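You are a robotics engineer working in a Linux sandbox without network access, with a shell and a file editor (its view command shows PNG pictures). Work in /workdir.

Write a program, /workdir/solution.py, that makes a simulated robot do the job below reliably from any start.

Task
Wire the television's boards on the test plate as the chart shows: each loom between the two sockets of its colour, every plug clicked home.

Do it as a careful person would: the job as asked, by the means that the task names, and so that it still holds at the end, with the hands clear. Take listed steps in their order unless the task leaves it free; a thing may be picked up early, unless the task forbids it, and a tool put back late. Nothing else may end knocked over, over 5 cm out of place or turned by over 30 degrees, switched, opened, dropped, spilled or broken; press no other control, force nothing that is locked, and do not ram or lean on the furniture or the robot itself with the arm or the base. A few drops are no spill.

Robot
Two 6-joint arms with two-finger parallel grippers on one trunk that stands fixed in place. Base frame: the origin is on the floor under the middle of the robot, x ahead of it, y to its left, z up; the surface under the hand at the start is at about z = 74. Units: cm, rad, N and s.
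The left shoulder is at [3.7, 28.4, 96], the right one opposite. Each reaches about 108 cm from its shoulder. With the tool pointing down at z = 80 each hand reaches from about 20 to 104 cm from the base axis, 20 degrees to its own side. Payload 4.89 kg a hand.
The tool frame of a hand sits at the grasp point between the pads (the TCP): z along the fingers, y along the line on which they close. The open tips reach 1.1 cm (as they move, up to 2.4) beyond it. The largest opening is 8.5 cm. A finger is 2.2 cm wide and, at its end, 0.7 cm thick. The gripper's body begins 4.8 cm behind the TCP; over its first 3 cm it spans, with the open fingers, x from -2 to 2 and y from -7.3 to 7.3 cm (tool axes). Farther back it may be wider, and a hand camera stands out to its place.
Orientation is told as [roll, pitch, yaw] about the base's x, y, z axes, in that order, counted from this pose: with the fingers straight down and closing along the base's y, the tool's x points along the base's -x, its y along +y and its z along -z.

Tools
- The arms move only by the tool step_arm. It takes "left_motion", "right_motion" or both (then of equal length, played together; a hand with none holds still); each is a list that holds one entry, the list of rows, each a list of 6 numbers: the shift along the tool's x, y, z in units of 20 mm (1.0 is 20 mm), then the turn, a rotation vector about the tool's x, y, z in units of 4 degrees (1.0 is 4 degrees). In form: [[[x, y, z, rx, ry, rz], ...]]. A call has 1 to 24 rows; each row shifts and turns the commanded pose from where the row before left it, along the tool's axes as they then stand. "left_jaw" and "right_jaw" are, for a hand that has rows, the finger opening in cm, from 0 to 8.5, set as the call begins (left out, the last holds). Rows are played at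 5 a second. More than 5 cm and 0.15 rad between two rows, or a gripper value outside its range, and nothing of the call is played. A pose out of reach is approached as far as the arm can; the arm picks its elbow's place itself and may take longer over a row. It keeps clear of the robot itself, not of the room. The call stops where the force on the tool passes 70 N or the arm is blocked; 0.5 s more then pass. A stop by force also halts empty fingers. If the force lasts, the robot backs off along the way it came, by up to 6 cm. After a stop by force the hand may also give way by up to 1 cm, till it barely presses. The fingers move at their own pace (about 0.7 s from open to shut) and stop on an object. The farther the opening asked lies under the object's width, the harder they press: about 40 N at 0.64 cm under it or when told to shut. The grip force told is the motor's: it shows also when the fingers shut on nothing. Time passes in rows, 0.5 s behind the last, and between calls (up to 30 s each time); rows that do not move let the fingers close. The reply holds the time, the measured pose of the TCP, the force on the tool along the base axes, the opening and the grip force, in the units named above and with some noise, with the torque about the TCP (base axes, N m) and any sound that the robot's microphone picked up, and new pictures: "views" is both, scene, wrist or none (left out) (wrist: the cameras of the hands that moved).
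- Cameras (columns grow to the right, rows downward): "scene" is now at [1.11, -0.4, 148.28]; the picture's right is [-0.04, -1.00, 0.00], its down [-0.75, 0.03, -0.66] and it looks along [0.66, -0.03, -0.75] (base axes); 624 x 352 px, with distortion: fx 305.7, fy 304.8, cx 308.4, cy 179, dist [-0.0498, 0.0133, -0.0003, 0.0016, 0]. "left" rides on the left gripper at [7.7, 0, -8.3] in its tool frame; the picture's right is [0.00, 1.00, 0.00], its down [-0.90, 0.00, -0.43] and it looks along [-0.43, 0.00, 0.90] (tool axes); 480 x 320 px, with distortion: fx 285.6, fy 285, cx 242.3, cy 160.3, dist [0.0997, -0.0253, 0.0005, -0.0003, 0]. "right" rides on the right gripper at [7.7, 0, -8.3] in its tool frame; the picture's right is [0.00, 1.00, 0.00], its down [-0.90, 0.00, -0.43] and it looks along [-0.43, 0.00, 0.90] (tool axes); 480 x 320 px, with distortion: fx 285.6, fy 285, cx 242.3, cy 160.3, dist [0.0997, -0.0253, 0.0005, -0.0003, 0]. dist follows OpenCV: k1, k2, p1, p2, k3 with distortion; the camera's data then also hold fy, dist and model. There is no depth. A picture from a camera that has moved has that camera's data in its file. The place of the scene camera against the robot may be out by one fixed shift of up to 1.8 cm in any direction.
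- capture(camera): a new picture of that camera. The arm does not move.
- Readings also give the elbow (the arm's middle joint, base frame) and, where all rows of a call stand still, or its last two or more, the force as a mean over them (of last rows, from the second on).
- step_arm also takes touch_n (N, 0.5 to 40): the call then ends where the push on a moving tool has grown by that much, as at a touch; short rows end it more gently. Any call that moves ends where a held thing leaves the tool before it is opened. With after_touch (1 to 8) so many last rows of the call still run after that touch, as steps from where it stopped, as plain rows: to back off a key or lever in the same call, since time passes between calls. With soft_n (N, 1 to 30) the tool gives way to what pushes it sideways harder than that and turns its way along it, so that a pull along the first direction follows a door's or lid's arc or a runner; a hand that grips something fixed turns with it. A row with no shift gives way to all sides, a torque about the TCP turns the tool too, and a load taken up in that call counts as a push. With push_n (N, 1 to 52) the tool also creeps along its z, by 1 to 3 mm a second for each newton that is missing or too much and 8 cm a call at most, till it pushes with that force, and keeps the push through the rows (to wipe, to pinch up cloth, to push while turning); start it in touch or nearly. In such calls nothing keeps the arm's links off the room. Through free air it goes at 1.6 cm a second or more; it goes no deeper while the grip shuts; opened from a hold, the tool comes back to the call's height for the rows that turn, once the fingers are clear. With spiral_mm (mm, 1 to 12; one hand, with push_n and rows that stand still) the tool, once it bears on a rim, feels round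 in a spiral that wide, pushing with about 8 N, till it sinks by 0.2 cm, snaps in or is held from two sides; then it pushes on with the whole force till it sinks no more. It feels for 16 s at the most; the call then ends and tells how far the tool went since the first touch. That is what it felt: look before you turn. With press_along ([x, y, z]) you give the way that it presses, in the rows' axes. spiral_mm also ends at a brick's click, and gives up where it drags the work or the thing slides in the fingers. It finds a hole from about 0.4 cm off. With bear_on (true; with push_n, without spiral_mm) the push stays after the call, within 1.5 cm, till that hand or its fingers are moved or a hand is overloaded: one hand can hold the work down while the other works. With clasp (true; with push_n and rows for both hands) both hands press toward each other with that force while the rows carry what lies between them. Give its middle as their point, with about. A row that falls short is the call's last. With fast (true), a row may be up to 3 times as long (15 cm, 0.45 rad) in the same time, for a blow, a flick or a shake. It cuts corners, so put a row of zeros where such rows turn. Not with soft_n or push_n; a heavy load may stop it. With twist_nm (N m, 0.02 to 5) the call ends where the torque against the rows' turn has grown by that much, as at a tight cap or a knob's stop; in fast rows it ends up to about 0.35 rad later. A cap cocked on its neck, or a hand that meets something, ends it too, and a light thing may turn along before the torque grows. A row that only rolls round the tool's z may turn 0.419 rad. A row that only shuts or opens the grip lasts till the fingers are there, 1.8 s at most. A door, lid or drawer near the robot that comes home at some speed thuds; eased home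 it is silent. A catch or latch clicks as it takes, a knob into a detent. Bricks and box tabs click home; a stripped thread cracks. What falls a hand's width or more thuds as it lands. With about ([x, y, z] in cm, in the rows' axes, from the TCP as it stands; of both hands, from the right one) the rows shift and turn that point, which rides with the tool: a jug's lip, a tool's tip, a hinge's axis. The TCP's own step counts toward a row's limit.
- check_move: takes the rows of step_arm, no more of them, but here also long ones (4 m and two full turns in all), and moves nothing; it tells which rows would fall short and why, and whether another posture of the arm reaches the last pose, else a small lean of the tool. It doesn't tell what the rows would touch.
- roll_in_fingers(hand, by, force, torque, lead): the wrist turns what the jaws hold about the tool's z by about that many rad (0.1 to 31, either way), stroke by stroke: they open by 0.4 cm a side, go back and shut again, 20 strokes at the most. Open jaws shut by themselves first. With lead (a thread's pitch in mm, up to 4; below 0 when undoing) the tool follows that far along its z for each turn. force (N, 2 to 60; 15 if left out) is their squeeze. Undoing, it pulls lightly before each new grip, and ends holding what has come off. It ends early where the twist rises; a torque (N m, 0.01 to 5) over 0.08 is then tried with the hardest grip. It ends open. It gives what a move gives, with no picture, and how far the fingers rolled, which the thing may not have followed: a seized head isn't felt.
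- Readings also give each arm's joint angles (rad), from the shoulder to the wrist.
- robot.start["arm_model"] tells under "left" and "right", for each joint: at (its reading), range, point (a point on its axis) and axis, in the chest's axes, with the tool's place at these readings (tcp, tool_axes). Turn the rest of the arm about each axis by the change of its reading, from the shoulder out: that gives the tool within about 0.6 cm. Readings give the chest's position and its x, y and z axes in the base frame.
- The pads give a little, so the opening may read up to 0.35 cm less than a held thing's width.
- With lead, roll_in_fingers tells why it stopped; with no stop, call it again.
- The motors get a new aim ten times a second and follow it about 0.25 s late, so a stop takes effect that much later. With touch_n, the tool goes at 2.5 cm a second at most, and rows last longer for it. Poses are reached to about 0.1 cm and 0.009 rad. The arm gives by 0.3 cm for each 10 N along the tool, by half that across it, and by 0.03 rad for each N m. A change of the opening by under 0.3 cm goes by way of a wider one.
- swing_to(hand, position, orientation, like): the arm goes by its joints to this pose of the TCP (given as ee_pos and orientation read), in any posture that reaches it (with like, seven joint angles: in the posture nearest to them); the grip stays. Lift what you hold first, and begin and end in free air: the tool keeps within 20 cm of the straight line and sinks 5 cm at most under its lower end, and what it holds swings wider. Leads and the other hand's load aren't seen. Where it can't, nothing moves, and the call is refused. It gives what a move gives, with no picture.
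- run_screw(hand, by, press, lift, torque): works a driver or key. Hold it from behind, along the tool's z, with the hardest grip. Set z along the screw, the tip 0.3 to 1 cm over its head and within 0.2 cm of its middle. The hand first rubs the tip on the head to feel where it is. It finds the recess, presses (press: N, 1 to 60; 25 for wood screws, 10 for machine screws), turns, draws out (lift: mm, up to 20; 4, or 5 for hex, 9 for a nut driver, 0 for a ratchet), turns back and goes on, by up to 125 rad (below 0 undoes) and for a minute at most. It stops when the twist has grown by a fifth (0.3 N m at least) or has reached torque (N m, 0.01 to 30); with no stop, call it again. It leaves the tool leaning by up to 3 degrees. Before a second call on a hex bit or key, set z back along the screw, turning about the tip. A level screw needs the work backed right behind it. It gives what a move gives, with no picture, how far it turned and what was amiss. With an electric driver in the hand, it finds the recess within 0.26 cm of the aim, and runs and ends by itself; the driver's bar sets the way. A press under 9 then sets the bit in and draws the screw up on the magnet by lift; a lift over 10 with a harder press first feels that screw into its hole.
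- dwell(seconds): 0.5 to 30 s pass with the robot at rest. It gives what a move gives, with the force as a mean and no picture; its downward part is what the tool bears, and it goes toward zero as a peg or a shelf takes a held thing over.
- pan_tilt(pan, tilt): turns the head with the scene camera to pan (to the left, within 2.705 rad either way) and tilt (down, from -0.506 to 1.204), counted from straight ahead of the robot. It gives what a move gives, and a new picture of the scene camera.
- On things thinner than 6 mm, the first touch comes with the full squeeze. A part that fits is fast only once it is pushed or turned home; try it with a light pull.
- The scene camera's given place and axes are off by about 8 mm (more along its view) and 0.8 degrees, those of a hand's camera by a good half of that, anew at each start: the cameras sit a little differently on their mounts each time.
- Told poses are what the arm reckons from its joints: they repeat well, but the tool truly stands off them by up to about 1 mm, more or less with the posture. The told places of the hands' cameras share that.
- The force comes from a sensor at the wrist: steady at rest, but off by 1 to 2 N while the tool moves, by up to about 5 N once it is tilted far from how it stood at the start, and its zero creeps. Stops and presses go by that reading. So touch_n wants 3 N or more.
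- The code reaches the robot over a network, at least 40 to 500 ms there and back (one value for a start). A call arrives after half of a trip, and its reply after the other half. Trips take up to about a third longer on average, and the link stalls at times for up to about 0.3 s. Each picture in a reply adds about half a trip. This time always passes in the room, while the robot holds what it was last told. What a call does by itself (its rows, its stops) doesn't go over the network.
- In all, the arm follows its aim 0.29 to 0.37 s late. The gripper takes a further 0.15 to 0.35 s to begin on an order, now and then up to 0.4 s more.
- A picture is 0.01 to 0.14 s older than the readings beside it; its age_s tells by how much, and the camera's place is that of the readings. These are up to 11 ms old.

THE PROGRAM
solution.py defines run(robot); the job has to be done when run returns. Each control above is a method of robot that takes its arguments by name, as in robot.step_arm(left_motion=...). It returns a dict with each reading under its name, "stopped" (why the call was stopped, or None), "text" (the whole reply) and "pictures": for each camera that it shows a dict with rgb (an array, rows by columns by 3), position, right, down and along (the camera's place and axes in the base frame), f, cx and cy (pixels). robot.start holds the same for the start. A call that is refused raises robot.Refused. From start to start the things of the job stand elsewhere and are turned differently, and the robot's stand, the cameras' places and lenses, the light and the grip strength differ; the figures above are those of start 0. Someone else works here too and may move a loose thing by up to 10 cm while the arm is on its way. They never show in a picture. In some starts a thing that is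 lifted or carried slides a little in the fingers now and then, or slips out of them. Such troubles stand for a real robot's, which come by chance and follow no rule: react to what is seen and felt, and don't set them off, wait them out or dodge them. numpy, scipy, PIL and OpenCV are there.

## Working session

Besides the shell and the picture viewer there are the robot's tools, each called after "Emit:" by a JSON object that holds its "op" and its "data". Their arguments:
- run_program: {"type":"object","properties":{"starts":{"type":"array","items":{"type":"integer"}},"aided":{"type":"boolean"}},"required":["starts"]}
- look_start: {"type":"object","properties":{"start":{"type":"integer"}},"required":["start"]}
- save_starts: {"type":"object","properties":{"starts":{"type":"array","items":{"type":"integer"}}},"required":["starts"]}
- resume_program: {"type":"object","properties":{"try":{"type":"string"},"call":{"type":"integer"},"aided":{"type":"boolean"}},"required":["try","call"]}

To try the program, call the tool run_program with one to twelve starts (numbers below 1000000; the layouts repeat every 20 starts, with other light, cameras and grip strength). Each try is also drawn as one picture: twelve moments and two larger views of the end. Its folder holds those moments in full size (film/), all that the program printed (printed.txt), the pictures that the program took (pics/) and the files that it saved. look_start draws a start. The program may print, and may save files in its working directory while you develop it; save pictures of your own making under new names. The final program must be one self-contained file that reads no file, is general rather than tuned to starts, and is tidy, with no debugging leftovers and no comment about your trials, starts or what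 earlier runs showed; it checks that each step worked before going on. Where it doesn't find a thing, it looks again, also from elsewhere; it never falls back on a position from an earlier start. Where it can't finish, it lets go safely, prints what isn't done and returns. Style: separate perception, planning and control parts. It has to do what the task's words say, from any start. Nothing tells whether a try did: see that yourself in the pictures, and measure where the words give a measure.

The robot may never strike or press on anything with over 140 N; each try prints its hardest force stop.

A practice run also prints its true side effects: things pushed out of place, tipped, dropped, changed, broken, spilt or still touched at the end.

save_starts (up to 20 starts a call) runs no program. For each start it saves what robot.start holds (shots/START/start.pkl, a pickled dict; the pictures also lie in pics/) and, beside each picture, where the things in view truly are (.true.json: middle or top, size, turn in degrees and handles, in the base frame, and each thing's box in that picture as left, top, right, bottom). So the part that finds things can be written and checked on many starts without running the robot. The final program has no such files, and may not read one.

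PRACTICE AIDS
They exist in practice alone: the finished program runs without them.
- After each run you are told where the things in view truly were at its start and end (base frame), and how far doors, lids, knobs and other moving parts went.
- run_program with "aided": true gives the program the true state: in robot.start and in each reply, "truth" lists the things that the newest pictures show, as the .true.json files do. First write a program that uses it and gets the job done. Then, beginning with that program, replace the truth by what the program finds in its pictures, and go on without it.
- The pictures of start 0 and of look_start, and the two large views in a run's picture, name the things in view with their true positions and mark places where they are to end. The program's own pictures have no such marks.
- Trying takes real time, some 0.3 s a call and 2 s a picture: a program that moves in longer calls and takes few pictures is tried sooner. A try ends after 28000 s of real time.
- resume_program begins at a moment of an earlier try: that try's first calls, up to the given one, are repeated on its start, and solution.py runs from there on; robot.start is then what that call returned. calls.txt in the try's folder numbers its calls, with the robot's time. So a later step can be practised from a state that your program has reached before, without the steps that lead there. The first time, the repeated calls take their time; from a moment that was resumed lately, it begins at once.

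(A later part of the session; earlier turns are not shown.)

```bash
cd /workdir && cat dev.py exp_common.py body_collect.py tmp/pv.py tmp/pm.py
```

```text
import pickle, time as _time
np.set_printoptions(precision=2,suppress=True,linewidth=200)
class Spy:
    def __init__(s,robot):
        s.robot=robot; s.start=robot.start; s.Refused=robot.Refused; s.truth=robot.start.get('truth'); s.n=0; s.tag=''; s.log=[]; s.extra={}
    def __getattr__(s,name):
        f=getattr(s.robot,name)
        def g(**kw):
            r=f(**kw); s.n+=1
            if r.get('truth'): s.truth=r['truth']
            if name=='step_arm':
                ex=[l for l in r['text'].split('\n') if not l.startswith(('left_','right_','chest','head pan','time','left joints','right joints'))]
                if ex or r['stopped']: print('      [%d]'%s.n,[e[:200] for e in ex])
            for c,p in (r.get('pictures') or {}).items():
                q=dict(p); q['tag']=s.tag; q['cam']=c; q['truth']=r.get('truth'); q['read']={k:v for k,v in r.items() if k not in('pictures','text','truth')}; q.update(s.extra)
                pickle.dump(q,open('p%03d_%s.pkl'%(s.n,s.tag),'wb'))
            return r
        return g
    def things(s,pre):
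        t=s.truth['things'] if isinstance(s.truth,dict) else s.truth
        return [x for x in t if x['name'].startswith(pre)]
D=np.radians
def grasp_on(plug,theta,up=0.46):
    th=np.radians(theta); a,n=plug.R[:,2],plug.R[:,0]
    z=np.sin(th)*a-np.cos(th)*n; x=np.cos(th)*a+np.sin(th)*n
    return Pose(plug.p+up*n-2.44*z,np.column_stack([x,np.cross(z,x),z]))
def plug_pose(c,a,n): return Pose(np.array(c,float),np.column_stack([n,np.cross(a,n),a]))
def tell(robot,arm,c,org,lab):
    robot.tag=lab; arm.picture()
    print(lab,[(tuple((x['centre']-org).round(1).tolist()),x['yaw'],x['tilt']) for x in robot.things(c+' plug')],[((x['centre']-org).round(1).tolist(),x['top_z']) for x in robot.things(c+' loom')])
def run(robot):
    robot=Spy(robot); rd=dict(robot.start); T0={c:[np.array(x['centre']) for x in robot.things(c+' plug')] for c in SOCKETS}
    arms={h:Arm(robot,h,rd) for h in HANDS}
    sv=Survey(find_plate(View(robot.start['pictures']['scene'])))
    def park(arm): arm.move(Pose(np.array([52,48*arm.side,106.]),TOOL_DOWN),jaw=8.5)
    for a in arms.values(): park(a)
    for h,arm in arms.items():
        s=arm.side; robot.tag='cal'
        for k,(tgt,dist,ax) in enumerate([((0,4*s,2.5),30,tool_axes(0,0)),((-4,6*s,2.5),18,tool_axes(0,D(30))),((2,6*s,2.5),19,tool_axes(D(-35*s),0)),((0,7*s,2.5),20,tool_axes(D(90*s),D(-55)))]):
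            arm.move(camera_pose(sv.plate.apply(tgt),dist,ax),rest=2)
            v=View(arm.picture(),sv.mount[h])
            pl=align_plate(v,sv.plate,7) if k==0 else sv.plate
            m=spot_mouths(v,pl,0.9)
            if k==0 and h=='left': sv.plate=pl
            sv.add(h,v,m); sv.solve()
        print(h,k,len(m),sv.plate.p,np.degrees(rotvec_of(sv.plate.R)[2]).round(2),sv.mount[h][:3],np.degrees(sv.mount[h][3:]),np.sqrt(np.mean(sv.residual**2)).round(2))
        arm.move(arm.aim.shifted(12*Z)); park(arm)
    robot.extra={'plate':(sv.plate.p,sv.plate.R),'mount':dict(sv.mount)}
    P=sv.plate
    SPAN={'orange':-7,'green':13,'blue':8,'yellow':-8,'red':-12.5}
    def insert(arm,gi,c):
        robot.tag=c+'_over'
        arm.move(gi.shifted(2.5*Z),step=1,rest=2); arm.picture()
        arm.move(gi.shifted(0.9*Z),step=1,rest=2); arm.sounds=''
        arm.follow([],rest=5,push_n=22,spiral_mm=4,press_along=[float(v) for v in arm.aim.R.T@-Z])
        print(c,'ins',arm.pose.p-gi.p,arm.force,arm.sounds)
        arm.grip(PLUG_WIDTH[c]+1.5)
        arm.move(arm.aim.nudged([0,0,-8,0,0,0]))
    for c in SOCKETS:
        arm=arms['left' if c in('red','yellow') else 'right']; s=arm.side
        span=SPAN[c]; side=np.sign(span)
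        p0,p1=T0[c]; w=unit((p1-p0)*[1,1,0]); a=np.cross(w,Z)
        if a[1]*s>0: a=-a
        ytool=np.cross(a,Z)
        me=p0 if (p1-p0)@ytool*side>0 else p1
        g=grasp_on(plug_pose(me,a,Z),55)
        arm.move(g.shifted(22*Z-3*a),jaw=8.5)
        robot.tag=c+'_flat'
        arm.move(g.shifted(5*Z-3*a),rest=2); arm.picture()
        arm.move(g.shifted(1.5*Z),jaw=PLUG_WIDTH[c]+1.3,rest=3)
        arm.move(g,step=0.4,touch_n=5); arm.grip(0)
        arm.move(g.shifted(1.5*Z),step=1)
        up=grasp_on(plug_pose(me+2.5*Z,-Z,a),55)
        arm.move(up,angle=0.08)
        arm.move(up.shifted(30*Z),step=2)
        seat=plug_pose(P.apply(SOCKETS[c][0])+0.65*Z,-Z,-P.R[:,0]); gi=grasp_on(seat,55)
        dy=span-side*4.0
        arm.move(gi.shifted([0,dy,29]),step=2,angle=0.08,rest=3)
        arm.move(gi.shifted([0,dy,16]),step=2,rest=5); tell(robot,arm,c,seat.p,c+'_hang')
        arm.move(gi.shifted([0,dy,10.5]),step=1)
        insert(arm,gi,c)
        L=seat.p+span*Y
        arm.move(camera_pose(L,19,tool_axes(0,D(35))),jaw=8.5,rest=2); tell(robot,arm,c,seat.p,c+'_stand')
        arm.move(camera_pose(L,22,tool_axes(D(-30*side),D(30))),rest=2); arm.picture()
        arm.move(camera_pose(L,22,tool_axes(D(25*side),D(30))),rest=2); arm.picture()
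        t=max(robot.things(c+' plug'),key=lambda x:np.linalg.norm(x['centre']-seat.p))
        rel=t['centre']-seat.p; tilt=D(t['tilt'])*side*(1 if abs(rel[1])>8.7 else -1)
        a2=np.array([0,np.sin(tilt),-np.cos(tilt)])
        g=grasp_on(plug_pose(t['centre'],a2,-X),55,0.3)
        arm.move(g.nudged([0,0,-7,0,0,0]),jaw=PLUG_WIDTH[c]+1.4,rest=2); robot.tag=c+'_pre'; arm.picture()
        arm.move(g,step=1,touch_n=5); arm.grip(0); print('grip',arm.opening)
        robot.tag=c+'_held'; arm.move(g.shifted(3*Z),step=1,rest=2); arm.picture()
        seat2=plug_pose(P.apply(SOCKETS[c][1])+0.65*Z,-Z,-P.R[:,0]); gi=grasp_on(seat2,55,0.3)
        arm.move(gi.shifted(3.5*Z),step=1.5)
        insert(arm,gi,c)
        tell(robot,arm,c,P.p,c+'_done')
        arm.move(arm.aim.shifted(-6*X)); arm.move(Pose(np.append(arm.aim.p[:2],104),arm.aim.R))
        arm.move(camera_pose(P.apply([0,3*s,2]),36,tool_axes(0,D(-10))),jaw=8.5,rest=2); robot.tag=c+'_top'; arm.picture()
        if c=='blue': park(arm)
import sys; sys.path.insert(0,'/workdir')
exec(open('/workdir/src/a_head.py').read()+open('/workdir/src/b_plate.py').read()+open('/workdir/src/c_plug.py').read())
import pickle,glob,time,json
np.set_printoptions(precision=2,suppress=True,linewidth=220)
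mp,mm=pickle.load(open('/workdir/tmp/ba.pkl','rb'))
def load(f):
    q=pickle.load(open(f,'rb')); run=f.split('/')[-2]
    v=View(q,mm[(run,q['cam'])] if run.startswith('009') else q['mount'][q['cam']] if 'mount' in q else None); v.q=q
    return v
def truth(v,c): return [x for x in v.q['truth'] if x['name']==c+' plug']
def draw(v,c,pose,size=80,out=200,txt=''):
    u=v.project(pose.p); k=out/size
    im=cv2.resize(cv2.getRectSubPix(v.rgb.astype(np.uint8),(size,size),tuple(map(float,u)))[...,::-1],(out,out),interpolation=cv2.INTER_CUBIC)
    h=PLUG_WIDTH[c]/2
    for lo,hi in (((-.5,-h,-1.35),(.5,h,.65)),((-.3,.17-h,.65),(.3,h-.17,1.35))):
        C=np.array(list(itertools.product(*zip(lo,hi))))
        U=((v.project(pose.apply(C))-u+(size-1)/2+.5)*k-.5)
        for i,j in itertools.combinations(range(8),2):
            if bin(i^j).count('1')==1: cv2.line(im,tuple((U[i]*16).astype(int).tolist()),tuple((U[j]*16).astype(int).tolist()),(255,0,255),1,cv2.LINE_AA,4)
    cv2.putText(im,txt,(2,12),0,0.45,(0,255,255),1)
    return im
def sheet(ims,cols,name='/workdir/tmp/m.png'):
    while len(ims)%cols: ims.append(ims[0]*0)
    cv2.imwrite(name,np.vstack([np.hstack(ims[i:i+cols]) for i in range(0,len(ims),cols)]))
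import sys,cv2,numpy as np,pickle
out,sc,cols=sys.argv[1],float(sys.argv[2]),int(sys.argv[3])
ims=[np.ascontiguousarray(pickle.load(open(f,'rb'))['rgb'][...,::-1]) for f in sys.argv[4:]]
ims=[cv2.resize(i,(int(480*sc),int(320*sc)),interpolation=cv2.INTER_CUBIC if sc>=1 else cv2.INTER_AREA) for i in ims]
for i,f in zip(ims,sys.argv[4:]): cv2.putText(i,f.split('/')[-1][:-4],(4,14),0,0.5,(0,255,255),1)
while len(ims)%cols: ims.append(ims[0]*0)
cv2.imwrite(out,np.vstack([np.hstack(ims[i:i+cols]) for i in range(0,len(ims),cols)]))
```

View /workdir/start0/pics/000_scene.png

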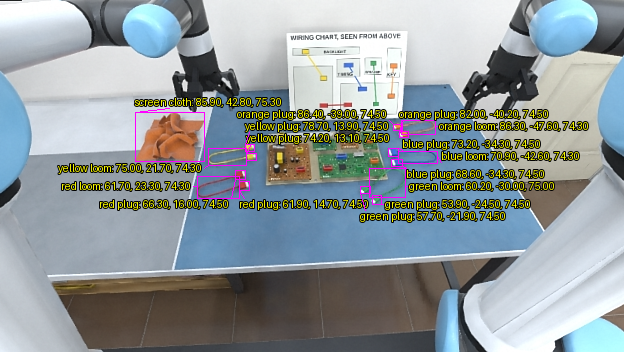

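```bash
cd /workdir && ls runs runs/009_start0 2>/dev/null | head -120; cat tmp/t9.py tmp/t11.py
```

```text
runs:
002_start1
003_start0
004_start0
005_start0
006_start0
007_start0
008_start0
009_start12
009_start5
010_start12
011_start12
012_start12
013_start12
014_start12
015_start18
exec(open('/workdir/tmp/pv.py').read())
exec(open('src/d_kin.py').read()+open('exp_common.py').read())
LAY={}
for s in range(20):
    st=pickle.load(open(f'shots/{s}/start.pkl','rb')); T={}
    for f in glob.glob(f'shots/{s}/pics/*.true.json'):
        j=json.load(open(f)); j=j['things'] if isinstance(j,dict) else j
        for x in j: T[(x['name'],tuple(x.get('centre',[])))]=x
    P=find_plate(View(st['pictures']['scene'])); out=[]; LAY[s]={'plate':P}
    for c in SOCKETS:
        ps=[np.array(x['centre']) for x in T.values() if x['name']==c+' plug']
        if len(ps)<2: out.append(c+' ?'); continue
        h='left' if c in('red','yellow') else 'right'; sd=1 if h=='left' else -1
        K=Kinematics(st,h); q0=np.array(st[h+'_joint angles'])[K.joints]
        w=unit((ps[1]-ps[0])*[1,1,0]); a=np.cross(w,Z)
        if a[1]*sd>0: a=-a
        LAY[s][c]=(ps,a)
        side={'orange':-1,'green':-1,'blue':1,'yellow':-1,'red':-1}[c]
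        me=ps[0] if (ps[1]-ps[0])@np.cross(a,Z)*side>0 else ps[1]
        g=grasp_on(plug_pose(me,a,Z),55); up=grasp_on(plug_pose(me+2.5*Z,-Z,a),55)
        q=K.solve(Pose(np.array([55,35*sd,95.]),g.R),q0); r=''
        for p in (g.shifted(5*Z-3*a),g,up,up.shifted(15*Z),up.shifted(30*Z)):
            q2=K.solve(p,q) if q is not None else None; r+='X' if q2 is None else '.'
            q=q if q2 is None else q2
        out.append('%s%s(%.0f,%.0f,%4.0f)'%(c[0],r,me[0],me[1],np.degrees(np.arctan2(a[1],a[0]))))
    print(s,*out)
print(K.points,K.axes,K.limits,K.zero,K.tool.p)
pickle.dump({s:{k:((v.p,v.R) if k=='plate' else v) for k,v in L.items()} for s,L in LAY.items()},open('tmp/lay.pkl','wb'))
def raw(K,pose,angles):
    angles=np.array(angles,float)
    for _ in range(200):
        tool,points,axes=K.forward(angles)
        e=np.concatenate([(pose.p-tool.p)/30,rotvec_of(pose.R@tool.R.T)])
        J=np.vstack([np.cross(axes,tool.p-points).T/30,axes.T])
        st=J.T@np.linalg.solve(J@J.T+2e-2*np.eye(6),e); angles+=st/max(1,abs(st).max()/.2); angles=np.clip(angles,*K.limits.T)
    return angles,np.linalg.norm(e[:3])*30,np.linalg.norm(e[3:])
print()
for s,c in [(0,'orange'),(1,'orange'),(3,'orange'),(7,'orange'),(17,'orange'),(18,'orange'),(8,'green'),(8,'red'),(10,'red'),(13,'red')]:
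    st=pickle.load(open(f'shots/{s}/start.pkl','rb')); h='left' if c in('red','yellow') else 'right'
    K=Kinematics(st,h); q0=np.array(st[h+'_joint angles'])[K.joints]; ps,a=LAY[s][c]
    for me in ps:
      for th in (55,48):
        g=grasp_on(plug_pose(me,a,Z),th); q=q0
        for k in np.linspace(0.1,1,10): q,e,er=raw(K,K.forward(q0)[0].towards(g,k),q)
        print(s,c,me[:2],th,q,'short %.1f %.3f'%(e,er))
exec(open('/workdir/tmp/pv.py').read())
ims=[]
for s in range(20):
    st=pickle.load(open(f'shots/{s}/start.pkl','rb'))
    v=View(st['pictures']['scene']); P=find_plate(v); C=find_chart(v,P)
    im=np.ascontiguousarray(v.rgb.astype(np.uint8)[...,::-1])
    if C is not None:
        t=[np.sin(CHART_LEAN)*CHART_LENGTH,np.cos(CHART_LEAN)*CHART_LENGTH]
        u=v.project((P@C).apply([[0,21,0],[0,-21,0],[t[0],-21,t[1]],[t[0],21,t[1]]]))
        cv2.polylines(im,[u.round().astype(np.int32)],True,(255,0,255))
    print(s,C and C.p, end=' ')
    ims.append(cv2.getRectSubPix(im,(260,170),tuple(map(float,v.project(P.apply([16,0,6]))))))
sheet(ims,5)
ims=[]
for s,h in ((18,'right'),(16,'right'),(10,'right'),(14,'right'),(0,'right'),(1,'right'),(5,'left'),(19,'left')):
    st=pickle.load(open(f'shots/{s}/start.pkl','rb')); v=View(st['pictures'][h]); im=cv2.resize(v.rgb.astype(np.uint8)[...,::-1],None,fx=2,fy=2,interpolation=cv2.INTER_CUBIC)
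    P=find_plate(View(st['pictures']['scene']))
    pts=level_grid(P,np.arange(-30,24,.3),np.arange(-50,50,.3),0.5).reshape(-1,3); pts=pts[v.shows(v.project(pts),8)&(abs(P.local(pts)[:,1])>19)]; U=[]
    for c in SOCKETS:
        for p,sc in find_lying(PlugModel(c),[v],pts)[:2]:
            if sc>.56:
                for u in v.project(trace_lead(v,c,p)): cv2.circle(im,tuple((u*2+.5).round().astype(int).tolist()),1,(255,255,255),-1); U.append(u*2)
    ims.append(cv2.getRectSubPix(im,(325,325),tuple(map(float,np.median(U,0) if U else (480,320)))))
sheet(ims,4,'tmp/a.png')
cv2.imwrite('tmp/m.png',np.vstack([cv2.imread('tmp/m.png'),cv2.imread('tmp/a.png')]))
```

```bash
cd /workdir && ls runs/009_start12 | head -100 | tr '\n' ' '; echo; cat runs/009_start12/printed.txt | cut -c1-260 | head -120; python tmp/pm.py tmp/m.png 0.8 3 runs/013_start12/p*_top.pkl runs/013_start12/p*red_done.pkl
```

```text
calls.txt film film.png p004_cal.pkl p006_cal.pkl p008_cal.pkl p010_cal.pkl p012_cal.pkl p016_cal.pkl p018_cal.pkl p020_cal.pkl p022_cal.pkl p024_cal.pkl p028_orange_flat.pkl p030_orange_flat.pkl p035_orange_held.pkl p040_orange_hang.pkl p043_orange_over.pkl p050_orange_stand.pkl p052_orange_stand.pkl p054_orange_stand.pkl p058_green_flat.pkl p060_green_flat.pkl p065_green_held.pkl p070_green_hang.pkl p073_green_over.pkl p080_green_stand.pkl p082_green_stand.pkl p084_green_stand.pkl p088_blue_flat.pkl p090_blue_flat.pkl p095_blue_held.pkl p100_blue_hang.pkl p103_blue_over.pkl p110_blue_stand.pkl p112_blue_stand.pkl p114_blue_stand.pkl p118_yellow_flat.pkl p120_yellow_flat.pkl p125_yellow_held.pkl p130_yellow_hang.pkl p133_yellow_over.pkl p140_yellow_stand.pkl p142_yellow_stand.pkl p144_yellow_stand.pkl p148_red_flat.pkl p150_red_flat.pkl p155_red_held.pkl p160_red_hang.pkl p163_red_over.pkl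 p170_red_stand.pkl p172_red_stand.pkl p174_red_stand.pkl p177_end.pkl pics printed.txt solution.py 
left 0 10 [67.93  8.61 73.99] 0.13 [-0.    0.18 -0.39] [ 1.58 -0.78 -0.32] 1.81
left 1 4 [68.21  8.87 74.03] 0.45 [-0.   -0.27 -0.24] [ 0.26 -0.41 -0.57] 2.08
left 2 5 [68.66  8.8  74.  ] 0.08 [ 0.32 -0.18  0.25] [-0.26 -1.32 -0.53] 2.17
left 3 3 [68.63  8.71 74.05] 0.28 [ 0.13 -0.15  0.18] [-0.22 -1.11 -0.73] 2.07
left 4 5 [68.67  8.7  74.06] 0.97 [-0.06 -0.13  0.14] [-0.14 -0.62 -1.25] 2.02
right 0 9 [68.67  8.7  74.05] 0.95 [-0.52  0.55 -0.74] [ 0.84 -0.31 -0.16] 2.08
right 1 6 [68.63  8.73 74.11] 0.78 [-0.59  0.38 -0.85] [ 0.8  -0.14  0.04] 2.17
right 2 5 [68.64  8.74 74.09] 0.93 [-0.6   0.23 -0.82] [ 0.56 -0.13 -0.01] 2.4
right 3 6 [68.55  8.85 74.24] 0.66 [-0.4   0.34 -0.99] [ 0.66 -0.28  0.12] 2.54
right 4 6 [68.53  8.86 74.23] 0.71 [-0.43  0.24 -0.93] [ 0.46 -0.13  0.1 ] 2.53
orange hang [(array([ -1.23, -15.96,  18.07]), -180.0, 1), (array([  4.87, -13.46,   3.67]), 73.0, 17)]
      [45] ['the right tool went since the first touch: [-0.17, 0.3, -0.77]', 'heard: snap', 'stopped in row 5 (right hand): it sank and bears again, or is held from two sides; the commanded pose is now the measured one']
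orange ins [-0.21  0.37 -0.29] [-0.1  1.6  3.4] heard: snap
orange stand [(array([  4.47, -15.86,   3.17]), 180.0, 2), (array([  5.17, -13.06,   1.67]), 111.0, 56)]
green hang [(array([-0.23, -8.46, 18.37]), 179.0, 0), (array([ 7.27, -8.06,  2.47]), 28.0, 19)]
      [75] ['the right tool went since the first touch: [-0.16, 0.03, -0.79]', 'heard: snap', 'stopped in row 5 (right hand): it sank and bears again, or is held from two sides; the commanded pose is now the measured one']
green ins [-0.17  0.05 -0.37] [-0.4  0.5  3.6] heard: snap
green stand [(array([ 5.47, -8.86,  3.07]), -177.0, 2), (array([ 8.07, -6.36,  2.07]), 135.0, 53)]
blue hang [(array([ 0.47, -0.46, 18.17]), -180.0, 1), (array([7.27, 1.04, 2.97]), 51.0, 17)]
      [105] ['the right tool went since the first touch: [-0.36, -0.18, -0.86]', 'heard: snap', 'stopped in row 5 (right hand): it sank and bears again, or is held from two sides; the commanded pose is now the measured one']
blue ins [-0.38 -0.06 -0.35] [-0.2  0.8  2.5] heard: snap
blue stand [(array([ 4.97, -0.36,  3.17]), 179.0, 2), (array([7.77, 2.64, 2.17]), 132.0, 51)]
yellow hang [(array([ 4.27, 12.54, 17.77]), -179.0, 1), (array([10.37, 10.24,  3.37]), -73.0, 17)]
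      [135] ['the left tool went since the first touch: [-0.15, -0.28, -0.76]', 'heard: snap', 'stopped in row 5 (left hand): it sank and bears again, or is held from two sides; the commanded pose is now the measured one']
yellow ins [-0.1  -0.26  0.32] [ 0.3 -0.1  2.4] heard: snap
yellow stand [(array([ 9.27, 14.14,  3.07]), -179.0, 3), (array([11.57,  9.34,  1.37]), -146.0, 53)]
red hang [(array([-8.53,  4.44,  5.67]), 155.0, 15), (array([-10.33,  -0.66,  18.07]), -179.0, 0)]
      [165] ['the left tool went since the first touch: [-0.55, -0.06, -0.79]', 'heard: snap', 'stopped in row 5 (left hand): it sank and bears again, or is held from two sides; the commanded pose is now the measured one']
red ins [-0.45 -0.17 -0.25] [-0.3  0.3  2. ] heard: snap
red stand [(array([-7.93,  3.74,  1.87]), 164.0, 34), (array([-7.63, -0.36,  3.17]), -179.0, 3)]
```

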